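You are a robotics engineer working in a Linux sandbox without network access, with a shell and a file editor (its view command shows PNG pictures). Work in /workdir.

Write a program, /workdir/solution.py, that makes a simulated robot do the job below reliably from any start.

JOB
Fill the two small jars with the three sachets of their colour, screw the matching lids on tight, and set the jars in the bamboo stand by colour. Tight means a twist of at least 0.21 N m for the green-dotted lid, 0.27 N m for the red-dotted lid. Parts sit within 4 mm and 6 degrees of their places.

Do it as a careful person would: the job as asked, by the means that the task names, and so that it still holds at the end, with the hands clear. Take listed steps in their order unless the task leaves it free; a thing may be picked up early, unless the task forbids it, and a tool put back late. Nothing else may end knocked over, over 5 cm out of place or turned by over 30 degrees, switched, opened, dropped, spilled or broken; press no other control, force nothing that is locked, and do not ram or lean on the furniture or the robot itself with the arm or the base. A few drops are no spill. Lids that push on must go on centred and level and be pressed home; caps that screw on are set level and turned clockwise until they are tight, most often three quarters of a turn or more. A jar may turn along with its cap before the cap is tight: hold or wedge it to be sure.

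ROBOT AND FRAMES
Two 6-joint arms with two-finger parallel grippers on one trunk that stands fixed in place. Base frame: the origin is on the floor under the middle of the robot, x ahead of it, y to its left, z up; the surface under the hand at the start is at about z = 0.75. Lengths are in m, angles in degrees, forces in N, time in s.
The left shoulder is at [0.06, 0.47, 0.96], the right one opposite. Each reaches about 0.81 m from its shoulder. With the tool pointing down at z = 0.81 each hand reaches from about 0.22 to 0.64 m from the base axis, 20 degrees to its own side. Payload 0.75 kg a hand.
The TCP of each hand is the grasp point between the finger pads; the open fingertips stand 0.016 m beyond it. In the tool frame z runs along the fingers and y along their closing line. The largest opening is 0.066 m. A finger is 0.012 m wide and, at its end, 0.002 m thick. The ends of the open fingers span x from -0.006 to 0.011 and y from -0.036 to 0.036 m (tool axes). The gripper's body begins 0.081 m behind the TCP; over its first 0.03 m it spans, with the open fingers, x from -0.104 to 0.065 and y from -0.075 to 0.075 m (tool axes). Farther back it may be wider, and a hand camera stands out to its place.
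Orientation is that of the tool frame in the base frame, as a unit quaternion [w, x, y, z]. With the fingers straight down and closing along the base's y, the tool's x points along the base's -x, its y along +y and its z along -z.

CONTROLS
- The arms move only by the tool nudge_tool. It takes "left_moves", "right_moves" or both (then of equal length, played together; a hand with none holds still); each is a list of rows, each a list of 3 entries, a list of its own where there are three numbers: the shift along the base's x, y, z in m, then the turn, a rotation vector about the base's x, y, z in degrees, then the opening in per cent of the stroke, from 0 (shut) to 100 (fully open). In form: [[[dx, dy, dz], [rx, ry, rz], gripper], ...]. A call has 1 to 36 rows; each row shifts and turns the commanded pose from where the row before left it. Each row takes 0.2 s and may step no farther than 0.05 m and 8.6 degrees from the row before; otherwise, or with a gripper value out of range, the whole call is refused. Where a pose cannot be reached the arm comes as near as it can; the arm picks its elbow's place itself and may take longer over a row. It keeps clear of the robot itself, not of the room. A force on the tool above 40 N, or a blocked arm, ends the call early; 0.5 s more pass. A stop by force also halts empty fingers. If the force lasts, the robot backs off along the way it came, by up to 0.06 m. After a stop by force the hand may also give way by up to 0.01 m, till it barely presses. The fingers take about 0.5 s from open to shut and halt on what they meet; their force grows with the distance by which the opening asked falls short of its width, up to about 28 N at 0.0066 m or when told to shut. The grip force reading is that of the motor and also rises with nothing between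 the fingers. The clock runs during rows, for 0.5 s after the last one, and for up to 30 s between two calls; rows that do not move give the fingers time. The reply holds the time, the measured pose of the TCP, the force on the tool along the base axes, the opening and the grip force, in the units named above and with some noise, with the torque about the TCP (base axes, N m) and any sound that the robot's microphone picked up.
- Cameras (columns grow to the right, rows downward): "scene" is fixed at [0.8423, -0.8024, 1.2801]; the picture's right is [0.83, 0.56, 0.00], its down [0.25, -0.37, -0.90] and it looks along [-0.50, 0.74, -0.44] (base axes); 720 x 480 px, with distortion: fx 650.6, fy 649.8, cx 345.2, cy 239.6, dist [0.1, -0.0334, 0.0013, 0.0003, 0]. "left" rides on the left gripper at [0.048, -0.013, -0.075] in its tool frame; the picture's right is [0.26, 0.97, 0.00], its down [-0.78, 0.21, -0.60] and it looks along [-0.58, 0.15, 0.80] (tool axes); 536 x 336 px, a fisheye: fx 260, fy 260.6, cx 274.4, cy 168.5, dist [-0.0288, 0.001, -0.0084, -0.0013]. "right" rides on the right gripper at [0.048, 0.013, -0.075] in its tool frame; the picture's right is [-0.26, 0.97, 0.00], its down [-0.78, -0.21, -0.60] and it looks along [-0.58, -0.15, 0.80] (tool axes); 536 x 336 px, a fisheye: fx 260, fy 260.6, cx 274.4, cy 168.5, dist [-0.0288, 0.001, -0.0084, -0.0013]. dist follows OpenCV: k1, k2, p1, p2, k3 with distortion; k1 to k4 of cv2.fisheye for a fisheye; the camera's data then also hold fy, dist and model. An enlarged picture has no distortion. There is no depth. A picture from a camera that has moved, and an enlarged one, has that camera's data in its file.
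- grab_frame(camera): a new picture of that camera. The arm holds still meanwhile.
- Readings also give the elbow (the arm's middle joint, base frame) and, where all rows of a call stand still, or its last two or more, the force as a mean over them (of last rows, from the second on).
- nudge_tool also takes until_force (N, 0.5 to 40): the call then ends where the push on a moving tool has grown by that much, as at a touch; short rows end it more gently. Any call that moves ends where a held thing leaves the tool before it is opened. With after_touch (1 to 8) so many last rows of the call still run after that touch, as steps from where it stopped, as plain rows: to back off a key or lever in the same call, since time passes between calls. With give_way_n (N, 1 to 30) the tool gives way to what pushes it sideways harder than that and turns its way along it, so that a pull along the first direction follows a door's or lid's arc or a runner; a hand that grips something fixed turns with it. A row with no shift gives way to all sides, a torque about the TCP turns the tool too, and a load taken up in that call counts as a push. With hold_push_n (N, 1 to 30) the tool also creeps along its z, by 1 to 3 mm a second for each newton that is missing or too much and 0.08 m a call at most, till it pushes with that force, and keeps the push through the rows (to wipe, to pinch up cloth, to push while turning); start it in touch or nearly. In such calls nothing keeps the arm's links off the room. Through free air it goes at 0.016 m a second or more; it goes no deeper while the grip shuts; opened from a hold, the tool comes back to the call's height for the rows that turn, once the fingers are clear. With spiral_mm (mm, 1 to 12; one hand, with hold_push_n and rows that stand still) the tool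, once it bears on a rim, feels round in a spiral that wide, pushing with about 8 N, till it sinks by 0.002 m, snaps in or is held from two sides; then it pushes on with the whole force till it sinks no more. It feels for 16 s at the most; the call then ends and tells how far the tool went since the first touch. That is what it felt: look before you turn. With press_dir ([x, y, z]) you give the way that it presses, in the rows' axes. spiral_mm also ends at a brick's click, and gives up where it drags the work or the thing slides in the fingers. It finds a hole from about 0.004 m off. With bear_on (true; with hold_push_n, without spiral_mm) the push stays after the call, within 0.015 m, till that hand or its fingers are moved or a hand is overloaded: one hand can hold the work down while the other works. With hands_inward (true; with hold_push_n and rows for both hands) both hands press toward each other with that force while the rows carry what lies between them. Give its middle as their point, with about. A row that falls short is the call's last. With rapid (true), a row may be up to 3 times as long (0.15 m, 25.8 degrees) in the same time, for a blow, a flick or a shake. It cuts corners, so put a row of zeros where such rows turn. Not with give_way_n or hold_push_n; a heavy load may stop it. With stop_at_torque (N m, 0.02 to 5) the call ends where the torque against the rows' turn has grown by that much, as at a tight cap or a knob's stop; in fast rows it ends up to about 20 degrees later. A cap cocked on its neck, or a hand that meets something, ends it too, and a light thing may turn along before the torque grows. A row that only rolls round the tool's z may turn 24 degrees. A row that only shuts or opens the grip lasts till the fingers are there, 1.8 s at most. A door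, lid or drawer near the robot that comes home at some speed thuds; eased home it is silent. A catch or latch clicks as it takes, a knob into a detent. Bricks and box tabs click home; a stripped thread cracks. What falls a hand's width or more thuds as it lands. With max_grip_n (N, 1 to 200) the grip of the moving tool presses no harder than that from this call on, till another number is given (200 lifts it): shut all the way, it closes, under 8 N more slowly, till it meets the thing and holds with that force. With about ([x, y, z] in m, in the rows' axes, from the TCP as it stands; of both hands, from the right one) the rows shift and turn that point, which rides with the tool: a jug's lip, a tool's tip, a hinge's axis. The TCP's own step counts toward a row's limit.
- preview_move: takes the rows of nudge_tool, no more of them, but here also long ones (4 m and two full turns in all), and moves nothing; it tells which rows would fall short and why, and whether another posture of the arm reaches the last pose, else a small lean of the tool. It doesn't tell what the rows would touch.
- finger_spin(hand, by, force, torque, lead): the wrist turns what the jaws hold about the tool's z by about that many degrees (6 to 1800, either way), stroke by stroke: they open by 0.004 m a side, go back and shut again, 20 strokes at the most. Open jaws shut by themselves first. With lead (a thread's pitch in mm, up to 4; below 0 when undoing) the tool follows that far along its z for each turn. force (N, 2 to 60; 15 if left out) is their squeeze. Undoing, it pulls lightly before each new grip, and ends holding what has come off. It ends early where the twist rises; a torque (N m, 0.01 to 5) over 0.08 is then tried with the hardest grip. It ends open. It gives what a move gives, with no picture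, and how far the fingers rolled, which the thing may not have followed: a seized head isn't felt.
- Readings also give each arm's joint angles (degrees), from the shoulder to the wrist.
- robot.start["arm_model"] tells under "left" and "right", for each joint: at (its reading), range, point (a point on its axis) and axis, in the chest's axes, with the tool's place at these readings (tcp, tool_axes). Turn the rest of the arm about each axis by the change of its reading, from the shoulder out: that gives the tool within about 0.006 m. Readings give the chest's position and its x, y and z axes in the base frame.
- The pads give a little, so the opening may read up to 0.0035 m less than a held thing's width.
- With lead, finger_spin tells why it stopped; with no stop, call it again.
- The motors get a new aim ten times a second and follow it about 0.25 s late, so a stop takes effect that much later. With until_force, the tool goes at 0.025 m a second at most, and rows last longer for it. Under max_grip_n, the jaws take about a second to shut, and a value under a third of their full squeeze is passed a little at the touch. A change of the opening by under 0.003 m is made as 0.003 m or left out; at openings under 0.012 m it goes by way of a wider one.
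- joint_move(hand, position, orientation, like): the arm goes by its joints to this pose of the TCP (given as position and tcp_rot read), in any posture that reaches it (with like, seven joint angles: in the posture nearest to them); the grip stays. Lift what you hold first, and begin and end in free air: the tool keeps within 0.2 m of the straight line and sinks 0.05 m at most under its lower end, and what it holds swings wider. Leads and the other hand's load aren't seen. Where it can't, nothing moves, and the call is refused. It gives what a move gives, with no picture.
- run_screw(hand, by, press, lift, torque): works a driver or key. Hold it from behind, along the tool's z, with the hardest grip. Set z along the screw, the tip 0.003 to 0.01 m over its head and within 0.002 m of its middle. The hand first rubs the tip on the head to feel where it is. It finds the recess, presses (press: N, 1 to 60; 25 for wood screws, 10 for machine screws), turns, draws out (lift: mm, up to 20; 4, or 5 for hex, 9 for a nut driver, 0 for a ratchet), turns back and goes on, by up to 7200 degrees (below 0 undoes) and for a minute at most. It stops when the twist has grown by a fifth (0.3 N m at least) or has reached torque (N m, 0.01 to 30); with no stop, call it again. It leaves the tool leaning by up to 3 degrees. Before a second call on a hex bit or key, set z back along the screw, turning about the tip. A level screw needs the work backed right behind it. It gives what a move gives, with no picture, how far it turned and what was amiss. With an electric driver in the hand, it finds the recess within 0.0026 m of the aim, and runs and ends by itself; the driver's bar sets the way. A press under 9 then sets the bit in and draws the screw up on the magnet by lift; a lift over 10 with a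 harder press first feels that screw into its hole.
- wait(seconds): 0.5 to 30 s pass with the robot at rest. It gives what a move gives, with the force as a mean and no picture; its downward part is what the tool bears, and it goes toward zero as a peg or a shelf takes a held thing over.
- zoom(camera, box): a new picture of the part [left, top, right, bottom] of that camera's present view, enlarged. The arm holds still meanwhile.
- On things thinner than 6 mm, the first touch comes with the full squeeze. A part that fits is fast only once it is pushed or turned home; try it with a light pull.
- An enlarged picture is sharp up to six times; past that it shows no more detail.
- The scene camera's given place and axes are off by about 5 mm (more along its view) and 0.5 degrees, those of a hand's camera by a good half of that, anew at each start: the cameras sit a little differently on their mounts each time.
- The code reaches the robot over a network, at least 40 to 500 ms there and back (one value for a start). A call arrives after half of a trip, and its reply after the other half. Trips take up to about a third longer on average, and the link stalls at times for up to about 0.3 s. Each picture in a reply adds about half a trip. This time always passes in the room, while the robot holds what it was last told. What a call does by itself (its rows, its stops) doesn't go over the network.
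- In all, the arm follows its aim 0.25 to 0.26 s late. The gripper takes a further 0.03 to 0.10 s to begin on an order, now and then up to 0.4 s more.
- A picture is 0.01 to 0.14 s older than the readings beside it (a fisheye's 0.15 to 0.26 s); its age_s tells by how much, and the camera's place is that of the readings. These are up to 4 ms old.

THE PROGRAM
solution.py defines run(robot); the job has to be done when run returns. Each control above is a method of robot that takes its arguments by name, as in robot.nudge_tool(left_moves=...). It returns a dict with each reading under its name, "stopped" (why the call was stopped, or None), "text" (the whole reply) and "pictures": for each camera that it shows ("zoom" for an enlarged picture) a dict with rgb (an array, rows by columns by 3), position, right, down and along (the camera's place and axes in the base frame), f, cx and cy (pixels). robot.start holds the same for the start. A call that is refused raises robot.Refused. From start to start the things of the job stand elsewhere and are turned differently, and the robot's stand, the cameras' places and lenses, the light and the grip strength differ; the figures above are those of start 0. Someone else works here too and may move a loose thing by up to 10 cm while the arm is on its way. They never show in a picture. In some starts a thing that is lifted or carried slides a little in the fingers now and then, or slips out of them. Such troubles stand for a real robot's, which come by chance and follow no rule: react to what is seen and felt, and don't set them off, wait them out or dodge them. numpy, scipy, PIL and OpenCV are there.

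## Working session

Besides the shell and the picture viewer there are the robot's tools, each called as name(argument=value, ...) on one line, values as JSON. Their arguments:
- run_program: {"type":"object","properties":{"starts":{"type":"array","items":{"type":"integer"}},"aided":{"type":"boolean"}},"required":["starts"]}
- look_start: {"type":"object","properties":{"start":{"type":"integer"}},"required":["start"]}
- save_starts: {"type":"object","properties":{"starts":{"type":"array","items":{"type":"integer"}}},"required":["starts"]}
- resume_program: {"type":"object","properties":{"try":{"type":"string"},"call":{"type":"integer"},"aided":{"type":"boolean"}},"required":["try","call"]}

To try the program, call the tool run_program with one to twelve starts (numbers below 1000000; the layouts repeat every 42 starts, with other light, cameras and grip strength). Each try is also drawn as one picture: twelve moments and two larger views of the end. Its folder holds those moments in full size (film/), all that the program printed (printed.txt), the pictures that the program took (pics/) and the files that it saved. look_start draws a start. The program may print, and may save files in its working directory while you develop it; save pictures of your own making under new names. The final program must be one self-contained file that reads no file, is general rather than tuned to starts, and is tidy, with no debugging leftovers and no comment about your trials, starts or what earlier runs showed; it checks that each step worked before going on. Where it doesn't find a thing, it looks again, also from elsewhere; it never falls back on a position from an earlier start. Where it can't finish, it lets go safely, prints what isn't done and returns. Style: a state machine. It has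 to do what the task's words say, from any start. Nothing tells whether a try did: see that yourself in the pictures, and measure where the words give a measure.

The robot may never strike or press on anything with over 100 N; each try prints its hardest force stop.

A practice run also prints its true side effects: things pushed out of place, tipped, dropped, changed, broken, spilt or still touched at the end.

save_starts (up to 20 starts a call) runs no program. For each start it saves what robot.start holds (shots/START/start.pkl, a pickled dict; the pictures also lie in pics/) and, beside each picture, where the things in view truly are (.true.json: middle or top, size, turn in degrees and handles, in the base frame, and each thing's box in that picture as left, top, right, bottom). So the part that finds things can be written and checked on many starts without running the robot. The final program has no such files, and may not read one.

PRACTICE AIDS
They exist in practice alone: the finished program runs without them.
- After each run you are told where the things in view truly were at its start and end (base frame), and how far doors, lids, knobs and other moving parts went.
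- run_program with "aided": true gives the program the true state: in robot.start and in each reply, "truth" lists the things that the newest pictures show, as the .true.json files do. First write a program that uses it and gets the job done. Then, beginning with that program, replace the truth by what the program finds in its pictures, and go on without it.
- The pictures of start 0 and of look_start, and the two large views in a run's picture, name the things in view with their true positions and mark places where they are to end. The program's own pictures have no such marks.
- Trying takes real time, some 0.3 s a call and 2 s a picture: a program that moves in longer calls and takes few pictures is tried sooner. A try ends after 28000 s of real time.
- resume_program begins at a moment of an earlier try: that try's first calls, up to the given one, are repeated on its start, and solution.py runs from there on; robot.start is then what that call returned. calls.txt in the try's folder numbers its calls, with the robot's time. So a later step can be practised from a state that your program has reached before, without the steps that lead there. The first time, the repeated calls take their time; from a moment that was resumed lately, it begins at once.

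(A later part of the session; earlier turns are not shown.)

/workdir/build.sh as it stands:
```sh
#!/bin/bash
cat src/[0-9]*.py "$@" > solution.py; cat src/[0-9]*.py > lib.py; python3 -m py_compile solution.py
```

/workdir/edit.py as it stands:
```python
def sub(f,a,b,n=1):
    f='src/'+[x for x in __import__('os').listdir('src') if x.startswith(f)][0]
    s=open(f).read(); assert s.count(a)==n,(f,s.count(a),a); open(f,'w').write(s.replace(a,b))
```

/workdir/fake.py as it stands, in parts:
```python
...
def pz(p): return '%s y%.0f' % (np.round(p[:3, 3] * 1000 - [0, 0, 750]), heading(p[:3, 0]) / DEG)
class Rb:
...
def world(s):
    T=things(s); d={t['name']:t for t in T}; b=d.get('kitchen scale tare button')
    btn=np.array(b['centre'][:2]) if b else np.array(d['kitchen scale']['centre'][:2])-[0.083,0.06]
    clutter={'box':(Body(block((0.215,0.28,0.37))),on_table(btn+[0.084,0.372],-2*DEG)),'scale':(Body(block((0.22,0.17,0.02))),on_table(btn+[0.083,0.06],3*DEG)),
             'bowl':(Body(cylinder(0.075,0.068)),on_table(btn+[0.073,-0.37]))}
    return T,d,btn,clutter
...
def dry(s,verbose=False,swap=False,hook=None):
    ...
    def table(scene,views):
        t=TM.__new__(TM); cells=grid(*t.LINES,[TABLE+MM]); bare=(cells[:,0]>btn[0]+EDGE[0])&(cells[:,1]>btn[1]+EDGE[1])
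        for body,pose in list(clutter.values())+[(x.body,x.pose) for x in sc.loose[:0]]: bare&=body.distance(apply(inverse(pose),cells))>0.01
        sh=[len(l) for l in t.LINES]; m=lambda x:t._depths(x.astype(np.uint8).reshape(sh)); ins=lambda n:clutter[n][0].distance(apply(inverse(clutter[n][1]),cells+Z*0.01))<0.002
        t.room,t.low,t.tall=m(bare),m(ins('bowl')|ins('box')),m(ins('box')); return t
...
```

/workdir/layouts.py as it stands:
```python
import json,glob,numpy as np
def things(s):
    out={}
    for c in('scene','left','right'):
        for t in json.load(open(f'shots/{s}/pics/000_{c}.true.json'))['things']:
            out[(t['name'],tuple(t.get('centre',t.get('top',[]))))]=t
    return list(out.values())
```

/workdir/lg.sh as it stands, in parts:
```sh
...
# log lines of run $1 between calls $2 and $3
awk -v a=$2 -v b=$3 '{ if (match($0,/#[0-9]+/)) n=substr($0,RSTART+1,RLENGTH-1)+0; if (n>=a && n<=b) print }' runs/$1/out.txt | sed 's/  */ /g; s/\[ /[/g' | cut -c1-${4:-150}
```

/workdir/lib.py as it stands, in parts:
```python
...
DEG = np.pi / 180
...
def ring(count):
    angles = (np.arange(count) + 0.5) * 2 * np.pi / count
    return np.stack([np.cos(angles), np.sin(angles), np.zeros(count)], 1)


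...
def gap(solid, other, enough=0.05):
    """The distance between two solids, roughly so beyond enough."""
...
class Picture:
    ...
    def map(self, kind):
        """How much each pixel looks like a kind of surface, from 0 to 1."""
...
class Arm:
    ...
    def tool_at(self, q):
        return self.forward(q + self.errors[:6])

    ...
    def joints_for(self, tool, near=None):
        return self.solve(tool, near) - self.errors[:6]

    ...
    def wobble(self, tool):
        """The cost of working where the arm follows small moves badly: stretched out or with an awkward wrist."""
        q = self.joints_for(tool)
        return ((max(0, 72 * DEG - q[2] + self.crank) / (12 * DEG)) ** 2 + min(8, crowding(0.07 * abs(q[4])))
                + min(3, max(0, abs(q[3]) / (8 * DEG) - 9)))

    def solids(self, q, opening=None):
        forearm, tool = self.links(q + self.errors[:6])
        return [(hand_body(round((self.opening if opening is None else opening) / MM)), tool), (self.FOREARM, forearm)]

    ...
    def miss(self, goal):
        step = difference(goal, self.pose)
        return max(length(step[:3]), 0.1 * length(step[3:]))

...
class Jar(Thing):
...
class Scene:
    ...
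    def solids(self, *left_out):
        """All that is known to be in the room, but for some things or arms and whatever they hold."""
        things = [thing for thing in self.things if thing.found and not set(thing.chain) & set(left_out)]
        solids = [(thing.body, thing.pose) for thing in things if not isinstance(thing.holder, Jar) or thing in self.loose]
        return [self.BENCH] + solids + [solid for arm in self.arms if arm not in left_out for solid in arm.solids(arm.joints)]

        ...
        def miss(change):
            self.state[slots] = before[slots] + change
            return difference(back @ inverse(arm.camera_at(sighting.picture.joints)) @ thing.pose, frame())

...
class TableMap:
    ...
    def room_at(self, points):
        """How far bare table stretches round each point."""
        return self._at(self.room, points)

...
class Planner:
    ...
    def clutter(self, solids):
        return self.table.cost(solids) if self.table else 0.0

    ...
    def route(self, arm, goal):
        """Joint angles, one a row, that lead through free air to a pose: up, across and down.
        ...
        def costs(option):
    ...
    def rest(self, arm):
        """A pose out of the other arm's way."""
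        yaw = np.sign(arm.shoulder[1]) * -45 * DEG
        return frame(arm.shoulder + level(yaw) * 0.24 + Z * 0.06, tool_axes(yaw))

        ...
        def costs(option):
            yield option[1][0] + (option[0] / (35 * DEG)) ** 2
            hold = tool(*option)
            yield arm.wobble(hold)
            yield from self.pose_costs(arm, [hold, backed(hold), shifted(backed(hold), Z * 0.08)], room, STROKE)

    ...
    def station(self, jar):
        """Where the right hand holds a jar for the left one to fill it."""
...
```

```bash
cd /workdir && cat > tmp/e6.py <<'EOF'
from edit import sub
sub('50','''itertools.product(heights[:4], [arm.line], [*ring(6) * 0.07, *ring(8) * 0.14])''','''itertools.product(heights[:4] if jars else heights[::2], [arm.line], [*ring(6) * 0.07, *ring(8) * 0.14])''')
sub('50','''            yield 2 * max(map(self.left.wobble, fills)) + self.right.wobble(hold) / 4
''','''            yield 2 * self.left.wobble(fills[1]) + max(map(self.left.wobble, fills[2::4])) / 2 + self.right.wobble(hold) / 4
''')
EOF
python3 tmp/e6.py && ./build.sh src/dev.py;  export OMP_NUM_THREADS=1; (python3 fake.py v 26 0 > tmp/a.txt &  python3 fake.py v 6 27 > tmp/b.txt; wait); cat tmp/a.txt tmp/b.txt | grep -E "present|LIMIT|done|FAIL"  | cut -c1-250; grep insert tmp/a.txt | head -6 | cut -c1-100
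```

```text
present_jar green jar 1.0s [ 350. -100.   35.] y117 L [-45. -22. 120.   0.  82.   0.] R [  33.   36.   97.   72.   67. -119.]
present_jar red jar 0.5s [ 350. -100.   70.] y87 L [-45. -22. 120.   0.  82.   0.] R [ 37.  21. 115. -84. -43.  61.]
26 done takG putG takR putR steR takR putR takG putG steG takG putG staG takR putR staR cpu 20 slowest 3.7 sim 723 carry 4.0 hi 1.67 {'bowl': (11, 'take_jar', 'right', '[ 639. -242.   85.] y-159', array([ 21.,  49.,  99.,   0., -52.,   0.]), '[ 598. 
present_jar green jar 3.2s [ 270. -180.   35.] y87 L [-45. -22. 120.  -0.  82.   0.] R [ 33.  15. 141. -70. -50.  35.]
present_jar red jar 1.0s [ 270. -140.   35.] y72 L [-45. -22. 120.   0.  82.   0.] R [ 46.  14. 141. -38. -40.  27.]
0 done takG putG takR putR steR takR putR takG putG steG takR putR staR takG putG staG cpu 22 slowest 3.2 sim 700 carry 2.9 hi 0.00 {}
present_jar green jar 0.7s [ 270. -140.   35.] y87 L [-45. -22. 120.   0.  82.  -0.] R [ 40.  18. 136. -65. -46.  37.]
present_jar red jar 0.5s [ 270. -140.   35.] y102 L [-45. -22. 120.   0.  82.   0.] R [ 36.  21. 128. -86. -54.  44.]
6 done takG putG takR putR steR takG putG steG takR putR staR takG putG staG cpu 36 slowest 8.3 sim 686 carry 2.5 hi 0.00 {'box': (0, 'take_jar', 'left', '[472.  95. 249.] y123', array([-45.,  13., 101.,  30.,  16., -21.]), '[417. -79.  97.] y93', '[
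present_jar green jar 0.5s [350. -20.  70.] y87 L [-45. -22. 120.   0.  82.   0.] R [ 45.  29. 101. -85. -37.  69.]
present_jar red jar 0.7s [350. -20.  35.] y57 L [-45. -22. 120.   0.  82.   0.] R [ 55.  29. 111.  -7. -21.  14.]
27 done takG putG takR putR steR takR putR takG putG steG takG putG staG takR putR staR cpu 20 slowest 4.0 sim 684 carry 2.9 hi 0.00 {'box': (8, 'pick_sachet', 'left', '[530. 182. 121.] y83', array([-27.,  42.,  64., -14.,  70.,  74.]), '[530. 182. 1
insert_sachet green jar 0.2s [ 350. -100.   35.] y117 L [-67.  21.  84.  30.  47. -94.] R [  33.   3
insert_sachet green jar 0.2s [ 350. -100.   35.] y117 L [ -73.   23.   86.   55.   52. -116.] R [  3
insert_sachet green jar 0.3s [ 350. -100.   35.] y117 L [ -73.   24.   84.   54.   53. -115.] R [  3
insert_sachet red jar 0.1s [ 350. -100.   70.] y87 L [-57.  19.  83.   5.  35. -43.] R [ 37.  21. 11
insert_sachet red jar 0.1s [ 350. -100.   70.] y87 L [-57.  19.  82.   6.  35. -44.] R [ 37.  21. 11
insert_sachet red jar 0.1s [ 350. -100.   70.] y87 L [-60.  18.  86.  23.  28. -62.] R [ 37.  21. 11
```

```bash
cd /workdir && python3 - <<'EOF'
from edit import sub
sub('50','''            yield 2 * (self.table.room_at(station[:3, 3]) < Jar.RADIUS)
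''','''            yield 2 * (self.table.room_at(station[:3, 3]) < Jar.RADIUS) + 3 * (self.right.joints_for(hold)[4] > 0)
''')
EOF
./build.sh src/dev.py; cat > an62.py <<'EOF'
import fake
from lib import *
from fake import pz
n=[0]
def hook(job,st):
    if st.__name__=='take_jar' and job.tight and job.left.miss(job.plan.rest(job.left))>0.01:
        L=job.left; p=job.plan; path=p.route(L,p.rest(L)); T,d,btn,cl=fake.world(6)
        print('start',pz(L.pose),'clutter',p.clutter(L.solids(L.joints)))
        for q in path[::3]: print(pz(L.tool_at(q)),'%.1f'%p.clutter(L.solids(q)),[round(gap(s,cl['box'])*1000) for s in L.solids(q)])
        raise SystemExit
fake.dry(6,hook=hook)
EOF
python3 an62.py
```

```text
start [417. -79.  97.] y93 clutter 0.0
[417. -79. 114.] y93 0.0 [36, 38]
[425. -77. 164.] y89 0.0 [38, 39]
[449. -64. 183.] y86 0.0 [44, 38]
[473. -38. 206.] y93 0.0 [43, 43]
[489.   7. 229.] y105 0.0 [34, 50]
[481.  71. 246.] y119 7.3 [1, 63]
[444. 141. 254.] y129 2.3 [8, 97]
[385. 201. 257.] y135 0.0 [42, 131]
[324. 245. 260.] y137 0.0 [61, 160]
[272. 277. 264.] y137 0.0 [67, 182]
[230. 300. 270.] y135 0.0 [96, 199]
```

```bash
cd /workdir && sed -i 's/L=job.left; p=job.plan;/L=job.left; p=job.plan; job.scout.withdraw(job.right);/' an62.py && python3 an62.py
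```

```text
start [417. -79.  97.] y93 clutter 0.0
[417. -79. 114.] y93 0.0 [36, 38]
[425. -77. 164.] y89 0.0 [38, 39]
[449. -64. 183.] y86 0.0 [44, 38]
[473. -38. 206.] y93 0.0 [43, 43]
[489.   7. 229.] y105 0.0 [34, 50]
[481.  71. 246.] y119 7.3 [1, 63]
[444. 141. 254.] y129 2.3 [8, 97]
[385. 201. 257.] y135 0.0 [42, 131]
[324. 245. 260.] y137 0.0 [61, 160]
[272. 277. 264.] y137 0.0 [67, 182]
[230. 300. 270.] y135 0.0 [96, 199]
```

```bash
cd /workdir && cat > an62.py <<'EOF'
import fake, lib
from lib import *
from fake import pz
def hook(job,st):
    if st.__name__=='take_jar' and job.tight and job.left.miss(job.plan.rest(job.left))>0.01:
        L=job.left; p=job.plan; old=lib.cheapest; print(L.joints/DEG)
        def ch(options,costs):
            for o in options[:22]:
                c=list(costs(o)); print(round(o[0],2),o[1].__name__,np.round(c[:4],1),'%.1f'%sum(c[4:]), np.argmax(c[4:]),len(c))
            return old(options,costs)
        lib.cheapest=ch; path=p.route(L,p.rest(L))
        raise SystemExit
fake.dry(6,hook=hook)
EOF
python3 an62.py
```

```text
[-45.2  55.7  79.1  56.1 -53.3 -36.3]
0.85 line [   0.    50.3 1000.     0. ] 1000.0 0 62
0.85 arc [0.5 0.3 0.  0. ] 10.4 14 68
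0.88 line [   0.2   50.3 1000.     0. ] 0.7 0 62
0.88 arc [0.7 0.3 0.  0. ] 9.7 16 68
0.91 line [   0.4   50.3 1000.     0. ] 0.9 0 62
0.91 arc [0.9 0.3 0.  0. ] 8.3 15 66
0.94 line [   0.5   50.3 1000.     0. ] 2.6 4 68
0.94 arc [1.  0.3 0.  0. ] 10.0 16 68
0.97 line [   0.7   50.3 1000.     0. ] 1000.7 5 66
0.97 arc [1.2 0.3 0.  0. ] 1008.1 5 68
1.0 line [   0.9   50.3 1000.     0. ] 1000.7 5 70
1.0 arc [1.4 0.4 0.  0. ] 1008.1 5 72
1.03 line [   1.1   50.4 1000.     0. ] 1000.7 5 72
1.03 arc [1.6 0.4 0.  0. ] 1008.1 5 76
1.06 line [   1.3   50.4 1000.     0. ] 1000.7 5 76
1.06 arc [1.8 0.4 0.  0. ] 1008.1 5 82
1.09 line [   1.4   50.4 1000.     0. ] 1001.3 5 82
1.09 arc [1.9 0.4 0.  0. ] 1017.4 5 92
1.12 line [   1.6   50.4 1000.     0. ] 1002.9 5 84
1.12 arc [2.1 0.5 0.  0. ] 1029.4 5 98
1.15 line [   1.8   50.4 1000.     0. ] 1002.8 6 86
1.15 arc [2.3 0.5 0.  0. ] 1031.4 6 106
```

```bash
cd /workdir && python3 - <<'EOF'
from edit import sub
sub('50','''        options = list(itertools.product(heights, (arm.line, arm.arc), [Z * 0]))
        options += itertools.product(heights[:4] if jars else heights[::2], [arm.line], [*ring(6) * 0.07, *ring(8) * 0.14])
''','''        options = list(itertools.product(heights, (arm.line, arm.arc), [Z * 0]))
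        for ways in [(heights[:4], [arm.line])] if jars else [(heights[::3], (arm.line, arm.arc))]:
            options += itertools.product(*ways, [*ring(6) * 0.07, *ring(8) * 0.14])
''')
sub('50','''        for ways in [(heights[:4], [arm.line])] if jars else [(heights[::3], (arm.line, arm.arc))]:
            options += itertools.product(*ways, [*ring(6) * 0.07, *ring(8) * 0.14])
''','''        ways = (heights[:4], [arm.line]) if jars else (heights[::3], [arm.line, arm.arc])
        options += itertools.product(*ways, [*ring(6) * 0.07, *ring(8) * 0.14])
''')
EOF
./build.sh src/dev.py; export OMP_NUM_THREADS=1; (python3 fake.py - 26 0 > tmp/a.txt &  python3 fake.py - 6 27 > tmp/b.txt; wait); cat tmp/a.txt tmp/b.txt | cut -c1-3,60-250
```

```text
26 akG putG staG takR putR staR cpu 20 slowest 3.7 sim 718 carry 3.0 hi 0.00 {'bowl': (11, 'take_jar', 'right')}
0 dkR putR staR takG putG staG cpu 22 slowest 2.7 sim 705 carry 2.9 hi 0.00 {}
6 daR takG putG staG cpu 38 slowest 8.3 sim 690 carry 2.5 hi 0.00 {}
27 akG putG staG takR putR staR cpu 21 slowest 4.0 sim 687 carry 2.9 hi 0.00 {'box': (8, 'pick_sachet', 'left')}
```

run_program(starts=[0,14,15,18,22,23,24,25,26,27], aided=true)

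```text
start 0: the program ran to its end; ended at 1188 s after 620 calls; force stops 0; side effects: none; picture: runs/023_start0/film.png
truly, at the start (base frame, m): bamboo jar stand middle [0.583, -0.164, 0.762], turned -24.0 degrees; small jar middle [0.546, -0.4, 0.817], turned -121.0 degrees; slim tea sachet middle [0.367, 0.037, 0.816], turned -97.0 degrees; slim tea sachet middle [0.354, -0.074, 0.816], turned -97.0 degrees; slim tea sachet middle [0.404, -0.024, 0.816], turned -97.0 degrees; small jar middle [0.507, -0.303, 0.817], turned 137.0 degrees; slim tea sachet middle [0.361, -0.018, 0.816], turned -97.0 degrees; slim tea sachet middle [0.411, 0.032, 0.816], turned -97.0 degrees; slim tea sachet middle [0.397, -0.079, 0.816], turned -97.0 degrees; green-dotted lid middle [0.418, -0.262, 0.758], turned -85.0 degrees; red-dotted lid middle [0.371, -0.359, 0.758], turned -94.0 degrees; sachet rack middle [0.382, -0.021, 0.775], turned -97.0 degrees; cereal bowl middle [0.68, -0.33, 0.784], turned -90.0 degrees; kitchen scale tare button middle [0.607, 0.041, 0.769], slid to -0.0 (shut 0.0, open 0.002)
truly, at the end (base frame, m): bamboo jar stand middle [0.582, -0.164, 0.762], turned -24.0 degrees; small jar middle [0.541, -0.144, 0.822], turned -111.0 degrees; slim tea sachet middle [0.552, -0.144, 0.82], turned -90.0 degrees; slim tea sachet middle [0.537, -0.143, 0.82], turned -90.0 degrees; slim tea sachet middle [0.544, -0.144, 0.82], turned -90.0 degrees; small jar middle [0.626, -0.183, 0.822], turned 126.0 degrees; slim tea sachet middle [0.631, -0.182, 0.82], turned -86.0 degrees; slim tea sachet middle [0.638, -0.182, 0.82], turned -86.0 degrees; slim tea sachet middle [0.623, -0.186, 0.82], turned -86.0 degrees; green-dotted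 lid middle [0.541, -0.144, 0.884], turned 63.0 degrees; red-dotted lid middle [0.627, -0.183, 0.884], turned 45.0 degrees; sachet rack middle [0.382, -0.021, 0.775], turned -97.0 degrees
truly, parts that move: kitchen scale tare button slides from 0 (shut) to 2 (open) mm: -0 at the start, -0 to -0 on the way, -0 at the end; top desk pedestal drawer slides from 0 (shut) to 455 (open) mm: 0 at the start, 0 to 0 on the way, 0 at the end; printer print button slides from 0 (shut) to 2 (open) mm: -0 at the start, -0 to -0 on the way, -0 at the end
troubles 1 left 0 0 0

start 14: the program ran to its end; ended at 1135 s after 671 calls; force stops 0; side effects: none; picture: runs/023_start14/film.png
truly, at the start (base frame, m): bamboo jar stand middle [0.535, -0.008, 0.762], turned -171.0 degrees; small jar middle [0.462, -0.267, 0.817], turned -98.0 degrees; slim tea sachet middle [0.331, 0.285, 0.816], turned -91.0 degrees; slim tea sachet middle [0.328, 0.173, 0.816], turned -91.0 degrees; slim tea sachet middle [0.374, 0.228, 0.816], turned -91.0 degrees; small jar middle [0.503, -0.125, 0.817], turned 4.0 degrees; slim tea sachet middle [0.33, 0.229, 0.816], turned -91.0 degrees; slim tea sachet middle [0.375, 0.284, 0.816], turned -91.0 degrees; slim tea sachet middle [0.372, 0.172, 0.816], turned -91.0 degrees; green-dotted lid middle [0.374, -0.143, 0.758], turned -98.0 degrees; red-dotted lid middle [0.349, -0.226, 0.758], turned -86.0 degrees; sachet rack middle [0.352, 0.229, 0.775], turned -91.0 degrees; kitchen scale tare button middle [0.557, 0.14, 0.769], slid to -0.0 (shut 0.0, open 0.002); cereal bowl middle [0.63, -0.23, 0.784], turned -90.0 degrees; kitchen scale middle [0.64, 0.2, 0.759], turned -87.0 degrees
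truly, at the end (base frame, m): bamboo jar stand middle [0.535, -0.008, 0.762], turned -172.0 degrees; small jar middle [0.582, -0.002, 0.822], turned -113.0 degrees; slim tea sachet middle [0.59, -0.001, 0.82], turned -82.0 degrees; slim tea sachet middle [0.574, -0.004, 0.82], turned -82.0 degrees; slim tea sachet middle [0.583, -0.005, 0.82], turned -82.0 degrees; small jar middle [0.49, -0.014, 0.822], turned -1.0 degrees; slim tea sachet middle [0.496, -0.013, 0.82], turned -57.0 degrees; slim tea sachet middle [0.501, -0.007, 0.82], turned -57.0 degrees; slim tea sachet middle [0.49, -0.018, 0.82], turned -57.0 degrees; green-dotted lid middle [0.582, -0.002, 0.884], turned 100.0 degrees; red-dotted lid middle [0.49, -0.014, 0.884], turned 44.0 degrees; sachet rack middle [0.352, 0.229, 0.775], turned -91.0 degrees; kitchen scale tare button middle [0.557, 0.14, 0.769], slid to -0.0 (shut 0.0, open 0.002)
truly, parts that move: kitchen scale tare button slides from 0 (shut) to 2 (open) mm: -0 at the start, -0 to -0 on the way, -0 at the end; dial turns from 0 (shut) to 355 (open) degrees: 0 at the start, 0 to 0 on the way, 0 at the end; printer print button slides from 0 (shut) to 2 (open) mm: -0 at the start, -0 to -0 on the way, -0 at the end; top desk pedestal drawer slides from 0 (shut) to 455 (open) mm: 0 at the start, 0 to 0 on the way, 0 at the end
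troubles 1 left 0 0 0

start 15: the program ran to its end; ended at 1069 s after 633 calls; force stops 0; side effects: none; picture: runs/023_start15/film.png
truly, at the start (base frame, m): bamboo jar stand middle [0.533, 0.0, 0.762], turned -27.0 degrees; small jar middle [0.487, -0.296, 0.817], turned 51.0 degrees; slim tea sachet middle [0.425, 0.263, 0.816], turned -119.0 degrees; slim tea sachet middle [0.371, 0.166, 0.816], turned -119.0 degrees; slim tea sachet middle [0.436, 0.193, 0.816], turned -119.0 degrees; small jar middle [0.48, -0.144, 0.817], turned 130.0 degrees; slim tea sachet middle [0.398, 0.215, 0.816], turned -119.0 degrees; slim tea sachet middle [0.463, 0.242, 0.816], turned -119.0 degrees; slim tea sachet middle [0.409, 0.144, 0.816], turned -119.0 degrees; green-dotted lid middle [0.345, -0.165, 0.758], turned -90.0 degrees; red-dotted lid middle [0.379, -0.253, 0.758], turned -69.0 degrees; sachet rack middle [0.417, 0.204, 0.775], turned -119.0 degrees; kitchen scale tare button middle [0.557, 0.141, 0.769], slid to -0.0 (shut 0.0, open 0.002); kitchen scale middle [0.64, 0.2, 0.759], turned -87.0 degrees; big white box middle [0.641, 0.515, 0.827], turned -92.0 degrees; cereal bowl middle [0.63, -0.23, 0.784], turned -90.0 degrees
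truly, at the end (base frame, m): bamboo jar stand middle [0.533, 0.0, 0.762], turned -27.0 degrees; small jar middle [0.492, 0.022, 0.822], turned 68.0 degrees; slim tea sachet middle [0.499, 0.029, 0.82], turned 127.0 degrees; slim tea sachet middle [0.484, 0.018, 0.82], turned -56.0 degrees; slim tea sachet middle [0.495, 0.023, 0.82], turned -54.0 degrees; small jar middle [0.575, -0.02, 0.822], turned 123.0 degrees; slim tea sachet middle [0.576, -0.02, 0.82], turned -68.0 degrees; slim tea sachet middle [0.582, -0.015, 0.82], turned -67.0 degrees; slim tea sachet middle [0.568, -0.024, 0.82], turned -68.0 degrees; green-dotted lid middle [0.492, 0.022, 0.884], turned 0.0 degrees; red-dotted lid middle [0.575, -0.02, 0.884], turned 43.0 degrees; sachet rack middle [0.417, 0.204, 0.775], turned -119.0 degrees; kitchen scale tare button middle [0.557, 0.141, 0.769], slid to -0.0 (shut 0.0, open 0.002)
truly, parts that move: kitchen scale tare button slides from 0 (shut) to 2 (open) mm: -0 at the start, -0 to -0 on the way, -0 at the end; printer print button slides from 0 (shut) to 2 (open) mm: -0 at the start, -0 to -0 on the way, -0 at the end
troubles 0 left 0 0 0

start 18: the program ran to its end; ended at 1115 s after 522 calls; force stops 0; side effects: none; picture: runs/023_start18/film.png
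truly, at the start (base frame, m): bamboo jar stand middle [0.544, -0.033, 0.762], turned -164.0 degrees; small jar middle [0.439, -0.337, 0.817], turned 44.0 degrees; slim tea sachet middle [0.392, 0.208, 0.816], turned -81.0 degrees; slim tea sachet middle [0.41, 0.097, 0.816], turned -81.0 degrees; slim tea sachet middle [0.445, 0.16, 0.816], turned -81.0 degrees; small jar middle [0.461, -0.201, 0.817], turned 53.0 degrees; slim tea sachet middle [0.401, 0.152, 0.816], turned -81.0 degrees; slim tea sachet middle [0.435, 0.215, 0.816], turned -81.0 degrees; slim tea sachet middle [0.454, 0.104, 0.816], turned -81.0 degrees; green-dotted lid middle [0.33, -0.218, 0.758], turned -85.0 degrees; red-dotted lid middle [0.332, -0.302, 0.758], turned -84.0 degrees; sachet rack middle [0.423, 0.156, 0.775], turned -81.0 degrees; kitchen scale tare button middle [0.557, 0.09, 0.769], slid to -0.0 (shut 0.0, open 0.002); kitchen scale middle [0.64, 0.15, 0.759], turned -87.0 degrees; cereal bowl middle [0.63, -0.28, 0.784], turned -90.0 degrees
truly, at the end (base frame, m): bamboo jar stand middle [0.544, -0.033, 0.762], turned -164.0 degrees; small jar middle [0.59, -0.021, 0.822], turned 54.0 degrees; slim tea sachet middle [0.6, -0.013, 0.82], turned -49.0 degrees; slim tea sachet middle [0.589, -0.025, 0.82], turned -46.0 degrees; slim tea sachet middle [0.596, -0.021, 0.82], turned -48.0 degrees; small jar middle [0.499, -0.046, 0.822], turned 49.0 degrees; slim tea sachet middle [0.502, -0.043, 0.82], turned -63.0 degrees; slim tea sachet middle [0.509, -0.041, 0.82], turned -64.0 degrees; slim tea sachet middle [0.496, -0.05, 0.82], turned -63.0 degrees; green-dotted lid middle [0.59, -0.021, 0.884], turned 81.0 degrees; red-dotted lid middle [0.499, -0.046, 0.884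], turned 30.0 degrees; sachet rack middle [0.423, 0.156, 0.775], turned -81.0 degrees
truly, parts that move: kitchen scale tare button slides from 0 (shut) to 2 (open) mm: -0 at the start, -0 to -0 on the way, -0 at the end; top desk pedestal drawer slides from 0 (shut) to 455 (open) mm: 0 at the start, 0 to 0 on the way, 0 at the end; printer print button slides from 0 (shut) to 2 (open) mm: -0 at the start, -0 to -0 on the way, -0 at the end
troubles 0 left 0 0 0

start 22: the program ran to its end; ended at 953 s after 570 calls; force stops 0; side effects: none; picture: runs/023_start22/film.png
truly, at the start (base frame, m): bamboo jar stand middle [0.49, -0.088, 0.762], turned -23.0 degrees; small jar middle [0.46, -0.38, 0.817], turned -178.0 degrees; slim tea sachet middle [0.421, 0.178, 0.816], turned -81.0 degrees; slim tea sachet middle [0.439, 0.068, 0.816], turned -81.0 degrees; slim tea sachet middle [0.473, 0.13, 0.816], turned -81.0 degrees; small jar middle [0.449, -0.264, 0.817], turned 113.0 degrees; slim tea sachet middle [0.43, 0.123, 0.816], turned -81.0 degrees; slim tea sachet middle [0.464, 0.185, 0.816], turned -81.0 degrees; slim tea sachet middle [0.482, 0.075, 0.816], turned -81.0 degrees; green-dotted lid middle [0.316, -0.259, 0.758], turned -91.0 degrees; red-dotted lid middle [0.364, -0.37, 0.758], turned -65.0 degrees; sachet rack middle [0.451, 0.126, 0.775], turned -81.0 degrees; kitchen scale tare button middle [0.557, 0.041, 0.769], slid to -0.0 (shut 0.0, open 0.002); cereal bowl middle [0.63, -0.33, 0.784], turned -90.0 degrees; kitchen scale middle [0.64, 0.1, 0.759], turned -87.0 degrees
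truly, at the end (base frame, m): bamboo jar stand middle [0.49, -0.089, 0.762], turned -22.0 degrees; small jar middle [0.448, -0.07, 0.822], turned -166.0 degrees; slim tea sachet middle [0.457, -0.061, 0.82], turned -43.0 degrees; slim tea sachet middle [0.449, -0.074, 0.82], turned -43.0 degrees; slim tea sachet middle [0.454, -0.069, 0.82], turned -43.0 degrees; small jar middle [0.535, -0.105, 0.822], turned 98.0 degrees; slim tea sachet middle [0.54, -0.106, 0.82], turned -81.0 degrees; slim tea sachet middle [0.548, -0.104, 0.82], turned -81.0 degrees; slim tea sachet middle [0.53, -0.102, 0.821], turned -79.0 degrees; green-dotted lid middle [0.448, -0.07, 0.884], turned 50.0 degrees; red-dotted lid middle [0.535, -0.105, 0.884], turned 44.0 degrees; sachet rack middle [0.451, 0.126, 0.775], turned -81.0 degrees
truly, parts that move: kitchen scale tare button slides from 0 (shut) to 2 (open) mm: -0 at the start, -0 to -0 on the way, -0 at the end; printer power button slides from 0 (shut) to 2 (open) mm: -0 at the start, -0 to -0 on the way, -0 at the end; dial turns from 0 (shut) to 355 (open) degrees: 0 at the start, 0 to 0 on the way, 0 at the end; printer print button slides from 0 (shut) to 2 (open) mm: -0 at the start, -0 to -0 on the way, -0 at the end
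troubles 0 left 0 0 0

start 23: the program ran to its end; ended at 1009 s after 585 calls; force stops 0; side effects: none; picture: runs/023_start23/film.png
truly, at the start (base frame, m): bamboo jar stand middle [0.427, -0.105, 0.762], turned -57.0 degrees; small jar middle [0.524, -0.406, 0.817], turned 65.0 degrees; slim tea sachet middle [0.412, 0.199, 0.816], turned -104.0 degrees; slim tea sachet middle [0.384, 0.091, 0.816], turned -104.0 degrees; slim tea sachet middle [0.441, 0.134, 0.816], turned -104.0 degrees; small jar middle [0.468, -0.281, 0.817], turned -59.0 degrees; slim tea sachet middle [0.398, 0.145, 0.816], turned -104.0 degrees; slim tea sachet middle [0.455, 0.188, 0.816], turned -104.0 degrees; slim tea sachet middle [0.427, 0.08, 0.816], turned -104.0 degrees; green-dotted lid middle [0.365, -0.269, 0.758], turned -84.0 degrees; red-dotted lid middle [0.382, -0.389, 0.758], turned -79.0 degrees; sachet rack middle [0.419, 0.139, 0.775], turned -104.0 degrees; kitchen scale tare button middle [0.607, 0.04, 0.769], slid to -0.0 (shut 0.0, open 0.002); kitchen scale middle [0.69, 0.1, 0.759], turned -87.0 degrees; big white box middle [0.691, 0.415, 0.827], turned -92.0 degrees
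truly, at the end (base frame, m): bamboo jar stand middle [0.427, -0.105, 0.762], turned -57.0 degrees; small jar middle [0.402, -0.065, 0.822], turned 100.0 degrees; slim tea sachet middle [0.409, -0.055, 0.82], turned -38.0 degrees; slim tea sachet middle [0.402, -0.069, 0.82], turned -39.0 degrees; slim tea sachet middle [0.407, -0.062, 0.82], turned -38.0 degrees; small jar middle [0.453, -0.144, 0.822], turned -68.0 degrees; slim tea sachet middle [0.458, -0.146, 0.82], turned -68.0 degrees; slim tea sachet middle [0.464, -0.137, 0.82], turned -57.0 degrees; slim tea sachet middle [0.45, -0.149, 0.82], turned -69.0 degrees; green-dotted lid middle [0.402, -0.065, 0.884], turned 75.0 degrees; red-dotted lid middle [0.453, -0.144, 0.884], turned 80.0 degrees; sachet rack middle [0.42, 0.139, 0.775], turned -105.0 degrees
truly, parts that move: kitchen scale tare button slides from 0 (shut) to 2 (open) mm: -0 at the start, -0 to -0 on the way, -0 at the end; top desk pedestal drawer slides from 0 (shut) to 455 (open) mm: 0 at the start, 0 to 0 on the way, 0 at the end
troubles 0 left 0 0 0

start 24: the program ran to its end; ended at 1203 s after 676 calls; force stops 0; side effects: none; picture: runs/023_start24/film.png
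truly, at the start (base frame, m): bamboo jar stand middle [0.525, -0.198, 0.762], turned -174.0 degrees; small jar middle [0.465, -0.472, 0.817], turned -42.0 degrees; slim tea sachet middle [0.378, 0.125, 0.816], turned -90.0 degrees; slim tea sachet middle [0.377, 0.013, 0.816], turned -90.0 degrees; slim tea sachet middle [0.422, 0.069, 0.816], turned -90.0 degrees; small jar middle [0.444, -0.311, 0.817], turned -71.0 degrees; slim tea sachet middle [0.378, 0.069, 0.816], turned -90.0 degrees; slim tea sachet middle [0.422, 0.125, 0.816], turned -90.0 degrees; slim tea sachet middle [0.421, 0.013, 0.816], turned -90.0 degrees; green-dotted lid middle [0.314, -0.306, 0.758], turned -92.0 degrees; red-dotted lid middle [0.338, -0.4, 0.758], turned -91.0 degrees; cereal bowl middle [0.63, -0.38, 0.784], turned -90.0 degrees; sachet rack middle [0.4, 0.069, 0.775], turned -90.0 degrees; kitchen scale tare button middle [0.557, -0.009, 0.769], slid to -0.0 (shut 0.0, open 0.002)
truly, at the end (base frame, m): bamboo jar stand middle [0.525, -0.199, 0.762], turned -174.0 degrees; small jar middle [0.573, -0.195, 0.822], turned -48.0 degrees; slim tea sachet middle [0.585, -0.193, 0.82], turned -81.0 degrees; slim tea sachet middle [0.57, -0.197, 0.82], turned -81.0 degrees; slim tea sachet middle [0.578, -0.195, 0.82], turned -81.0 degrees; small jar middle [0.479, -0.204, 0.822], turned -82.0 degrees; slim tea sachet middle [0.482, -0.207, 0.82], turned -73.0 degrees; slim tea sachet middle [0.488, -0.201, 0.82], turned -73.0 degrees; slim tea sachet middle [0.473, -0.207, 0.82], turned -73.0 degrees; green-dotted lid middle [0.573, -0.195, 0.884], turned 26.0 degrees; red-dotted lid middle [0.479, -0.204, 0.884], turned 63.0 degrees; sachet rack middle [0.4, 0.069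, 0.775], turned -91.0 degrees
truly, parts that move: kitchen scale tare button slides from 0 (shut) to 2 (open) mm: -0 at the start, -0 to -0 on the way, -0 at the end; top desk pedestal drawer slides from 0 (shut) to 455 (open) mm: 0 at the start, 0 to 0 on the way, 0 at the end; printer print button slides from 0 (shut) to 2 (open) mm: -0 at the start, -0 to -0 on the way, -0 at the end
troubles 1 left 0 0 0

start 25: the program ran to its end; ended at 962 s after 566 calls; force stops 0; side effects: none; picture: runs/023_start25/film.png
truly, at the start (base frame, m): bamboo jar stand middle [0.427, -0.117, 0.762], turned 16.0 degrees; small jar middle [0.491, -0.383, 0.817], turned -40.0 degrees; slim tea sachet middle [0.321, 0.157, 0.816], turned -60.0 degrees; slim tea sachet middle [0.377, 0.06, 0.816], turned -60.0 degrees; slim tea sachet middle [0.387, 0.13, 0.816], turned -60.0 degrees; small jar middle [0.475, -0.273, 0.817], turned -56.0 degrees; slim tea sachet middle [0.349, 0.108, 0.816], turned -60.0 degrees; slim tea sachet middle [0.359, 0.179, 0.816], turned -60.0 degrees; slim tea sachet middle [0.415, 0.082, 0.816], turned -60.0 degrees; green-dotted lid middle [0.354, -0.256, 0.758], turned -84.0 degrees; red-dotted lid middle [0.394, -0.385, 0.758], turned -76.0 degrees; sachet rack middle [0.368, 0.119, 0.775], turned -60.0 degrees; cereal bowl middle [0.63, -0.33, 0.784], turned -90.0 degrees; kitchen scale tare button middle [0.557, 0.04, 0.769], slid to -0.0 (shut 0.0, open 0.002); kitchen scale middle [0.64, 0.1, 0.759], turned -87.0 degrees
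truly, at the end (base frame, m): bamboo jar stand middle [0.427, -0.117, 0.762], turned 16.0 degrees; small jar middle [0.382, -0.13, 0.822], turned 9.0 degrees; slim tea sachet middle [0.389, -0.123, 0.82], turned -48.0 degrees; slim tea sachet middle [0.379, -0.134, 0.82], turned -48.0 degrees; slim tea sachet middle [0.386, -0.13, 0.82], turned -48.0 degrees; small jar middle [0.473, -0.104, 0.822], turned -2.0 degrees; slim tea sachet middle [0.477, -0.103, 0.82], turned -22.0 degrees; slim tea sachet middle [0.476, -0.094, 0.82], turned -20.0 degrees; slim tea sachet middle [0.472, -0.11, 0.82], turned -22.0 degrees; green-dotted lid middle [0.382, -0.13, 0.884], turned 38.0 degrees; red-dotted lid middle [0.473, -0.104, 0.884], turned 121.0 degrees; sachet rack middle [0.368, 0.119, 0.775], turned -60.0 degrees
truly, parts that move: kitchen scale tare button slides from 0 (shut) to 2 (open) mm: -0 at the start, -0 to -0 on the way, -0 at the end; top desk pedestal drawer slides from 0 (shut) to 455 (open) mm: 0 at the start, 0 to 0 on the way, 0 at the end; printer print button slides from 0 (shut) to 2 (open) mm: -0 at the start, -0 to -0 on the way, -0 at the end
troubles 0 left 0 0 0

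start 26: the program ran to its end; ended at 1048 s after 598 calls; force stops 0; side effects: none; picture: runs/023_start26/film.png
truly, at the start (base frame, m): bamboo jar stand middle [0.476, -0.131, 0.762], turned 164.0 degrees; small jar middle [0.54, -0.448, 0.817], turned 14.0 degrees; slim tea sachet middle [0.436, 0.114, 0.816], turned -92.0 degrees; slim tea sachet middle [0.432, 0.002, 0.816], turned -92.0 degrees; slim tea sachet middle [0.478, 0.056, 0.816], turned -92.0 degrees; small jar middle [0.523, -0.283, 0.817], turned 94.0 degrees; slim tea sachet middle [0.434, 0.058, 0.816], turned -92.0 degrees; slim tea sachet middle [0.48, 0.112, 0.816], turned -92.0 degrees; slim tea sachet middle [0.476, 0.001, 0.816], turned -92.0 degrees; green-dotted lid middle [0.434, -0.309, 0.758], turned -82.0 degrees; red-dotted lid middle [0.371, -0.388, 0.758], turned -90.0 degrees; sachet rack middle [0.456, 0.057, 0.775], turned -92.0 degrees; cereal bowl middle [0.68, -0.38, 0.784], turned -90.0 degrees; kitchen scale tare button middle [0.607, -0.01, 0.769], slid to -0.0 (shut 0.0, open 0.002); game controller middle [0.64, 0.576, 0.773], turned -88.0 degrees
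truly, at the end (base frame, m): bamboo jar stand middle [0.476, -0.131, 0.762], turned 164.0 degrees; small jar middle [0.522, -0.144, 0.822], turned 60.0 degrees; slim tea sachet middle [0.53, -0.136, 0.82], turned -35.0 degrees; slim tea sachet middle [0.522, -0.149, 0.82], turned -34.0 degrees; slim tea sachet middle [0.526, -0.143, 0.82], turned -34.0 degrees; small jar middle [0.432, -0.118, 0.822], turned 123.0 degrees; slim tea sachet middle [0.437, -0.119, 0.82], turned -67.0 degrees; slim tea sachet middle [0.443, -0.114, 0.82], turned -67.0 degrees; slim tea sachet middle [0.43, -0.122, 0.82], turned -67.0 degrees; green-dotted lid middle [0.522, -0.144, 0.884], turned 76.0 degrees; red-dotted lid middle [0.432, -0.118, 0.884], turned 82.0 degrees; sachet rack middle [0.456, 0.057, 0.775], turned -92.0 degrees
truly, parts that move: kitchen scale tare button slides from 0 (shut) to 2 (open) mm: -0 at the start, -0 to -0 on the way, -0 at the end; top desk pedestal drawer slides from 0 (shut) to 455 (open) mm: 0 at the start, 0 to 0 on the way, 0 at the end; printer print button slides from 0 (shut) to 2 (open) mm: -0 at the start, -0 to -0 on the way, -0 at the end
troubles 0 left 0 0 0

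start 27: the program ran to its end; ended at 1158 s after 617 calls; force stops 0; side effects: none; picture: runs/023_start27/film.png
truly, at the start (base frame, m): bamboo jar stand middle [0.524, -0.068, 0.762], turned -179.0 degrees; small jar middle [0.5, -0.35, 0.817], turned -101.0 degrees; slim tea sachet middle [0.486, 0.187, 0.816], turned -97.0 degrees; slim tea sachet middle [0.472, 0.076, 0.816], turned -97.0 degrees; slim tea sachet middle [0.523, 0.126, 0.816], turned -97.0 degrees; small jar middle [0.492, -0.212, 0.817], turned -84.0 degrees; slim tea sachet middle [0.479, 0.132, 0.816], turned -97.0 degrees; slim tea sachet middle [0.53, 0.182, 0.816], turned -97.0 degrees; slim tea sachet middle [0.516, 0.07, 0.816], turned -97.0 degrees; green-dotted lid middle [0.398, -0.257, 0.758], turned -78.0 degrees; red-dotted lid middle [0.408, -0.402, 0.758], turned -94.0 degrees; controller grip button middle [0.629, 0.632, 0.77], slid to -0.0 (shut 0.0, open 0.003); sachet rack middle [0.501, 0.129, 0.775], turned -97.0 degrees; game controller middle [0.64, 0.626, 0.773], turned -88.0 degrees; kitchen scale tare button middle [0.607, 0.04, 0.769], slid to -0.0 (shut 0.0, open 0.002); controller thumb stick middle [0.688, 0.62, 0.802], turned to 0.0 degrees (shut 0.0, open 22.0)
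truly, at the end (base frame, m): bamboo jar stand middle [0.524, -0.068, 0.762], turned -179.0 degrees; small jar middle [0.57, -0.068, 0.822], turned -41.0 degrees; slim tea sachet middle [0.576, -0.058, 0.82], turned -31.0 degrees; slim tea sachet middle [0.568, -0.074, 0.82], turned -31.0 degrees; slim tea sachet middle [0.575, -0.066, 0.82], turned -32.0 degrees; small jar middle [0.478, -0.067, 0.822], turned -82.0 degrees; slim tea sachet middle [0.48, -0.068, 0.82], turned -75.0 degrees; slim tea sachet middle [0.487, -0.063, 0.82], turned -69.0 degrees; slim tea sachet middle [0.471, -0.066, 0.82], turned -80.0 degrees; green-dotted lid middle [0.57, -0.068, 0.884], turned 91.0 degrees; red-dotted lid middle [0.478, -0.067, 0.884], turned 53.0 degrees; sachet rack middle [0.501, 0.129, 0.775], turned -97.0 degrees
truly, parts that move: controller grip button slides from 0 (shut) to 3 (open) mm: -0 at the start, -0 to -0 on the way, -0 at the end; kitchen scale tare button slides from 0 (shut) to 2 (open) mm: -0 at the start, -0 to -0 on the way, -0 at the end; controller thumb stick turns from 0 (shut) to 22 (open) degrees: 0 at the start, 0 to 0 on the way, 0 at the end; top desk pedestal drawer slides from 0 (shut) to 455 (open) mm: 0 at the start, 0 to 0 on the way, 0 at the end; printer power button slides from 0 (shut) to 2 (open) mm: -0 at the start, -0 to -0 on the way, -0 at the end; printer print button slides from 0 (shut) to 2 (open) mm: -0 at the start, -0 to -0 on the way, -0 at the end
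troubles 0 left 0 0 0
```

```bash
cd /workdir; for s in 0 14 24; do echo "== $s"; grep -B4 -E "^[a-z_]+: " runs/023_start$s/out.txt | sed 's/  */ /g; s/\[ /[/g' | cut -c1-170; done; grep -h FORGET runs/023_*/out.txt; for d in runs/023_*; do echo -n "${d#runs/023_}: "; awk '/set_lid|stand_jar|pick_lid/{printf " %s", substr($2,1,3)} / dip /{printf "*%s",$3}' $d/out.txt; echo; done
```

```text
== 0
 #461 dip 5 calls [0.7 0.8 -0.2] [-0.1 -0. -0. ] F [-3.9, -4.7, 6.4]
 #462 sight r green-dotted lid OK cov 1.00 odd 0.0 saw [0.7 -0.9 0.3] now [334.1 -150.8 134.7] y-160 t0.2 ERR [1.1 -1.8 0.7] tilt 1/0.2
 #463 touch r [-0.1 0.2 -1.3] [0. -0. -0.2] F [-1.6, -1.2, -2.3]
 #464 sight r green-dotted lid OK cov 1.00 odd 0.1 saw [0.5 -0.5 0.2] now [334.6 -151.1 145.5] y-160 t0.3 ERR [1.6 -2.1 0.5] tilt 1/0.3
set_lid: the green-dotted lid doesn't go into its place
== 14
 #341 dip 5 calls [0.2 0. 0.4] [-0.1 -0.1 0.1] F [-2.9, -5.5, 2.7]
 #342 sight r red-dotted lid OK cov 1.00 odd 0.1 saw [-0.8 0.6 0.2] now [288. -50.1 134.5] y-148 t0.1 ERR [-4. 0.9 0.5] tilt 0/0.1
 #343 touch r [0.7 0.1 1. ] [-0. -0.1 -0. ] F [-4.2, -8.5, -5.0]
 #344 sight r red-dotted lid OK cov 1.00 odd 0.2 saw [-0.5 0.8 0. ] now [288.2 -49.2 146.9] y-148 t0.1 ERR [-3.8 0.8 0.9] tilt 0/0.1
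set_lid: the red-dotted lid doesn't go into its place
== 24
 #498 dip 4 calls [-0.1 -0.2 -0.4] [-0.2 -0.2 0.3] F [-4.4, -5.2, 3.5]
 #499 sight r green-dotted lid OK cov 1.00 odd 0.1 saw [-0.3 0.8 0.3] now [366. -144. 135.] y-163 t0.4 ERR [-0.1 0.1 1. ] tilt 1/0.4
 #500 touch r [0.5 -0.6 -0.7] [0. 0. 0.1] F [7.2, 8.0, 0.8]
 #501 sight r green-dotted lid OK cov 1.00 odd 0.0 saw [-0.3 1. 0.1] now [366.1 -143.5 146.4] y-163 t0.6 ERR [0. -0.5 0.4] tilt 1/0.6
set_lid: the green-dotted lid doesn't go into its place
start0:  pic set*3 pic set*10*6*5*3*4*10*9*5 the set*9 pic sta*6 sta*5
start14:  pic set*6*4*10*10*3*4*10*5 the set*7 pic set*10*3*10*3*9*3*6 sta*8 sta*4
start15:  pic set*2*10*4 pic pic set*12*3*8 sta*6 sta*9
start18:  pic set*5*3*3 pic set*4*6*5 sta*4 sta*2
start22:  pic set*10*2*3*3 pic set*2*12 pic sta*6 sta*5
start23:  pic set*3 pic set*10 sta*9 sta*9
start24:  pic set*2*3*6*2 pic pic set*10*3*10*3*2*3*10*4 the set*5*10*3*10 sta*3 sta*3
start25:  pic set*10*5*5 pic pic set*6*3*2 sta*4 sta*5
start26:  pic set*10*3*10*2*2*9*4 pic set*3*10*6 sta*3 sta*5
start27:  pic set*12*5*11 pic set*10 sta*3*9*11 sta*8
```

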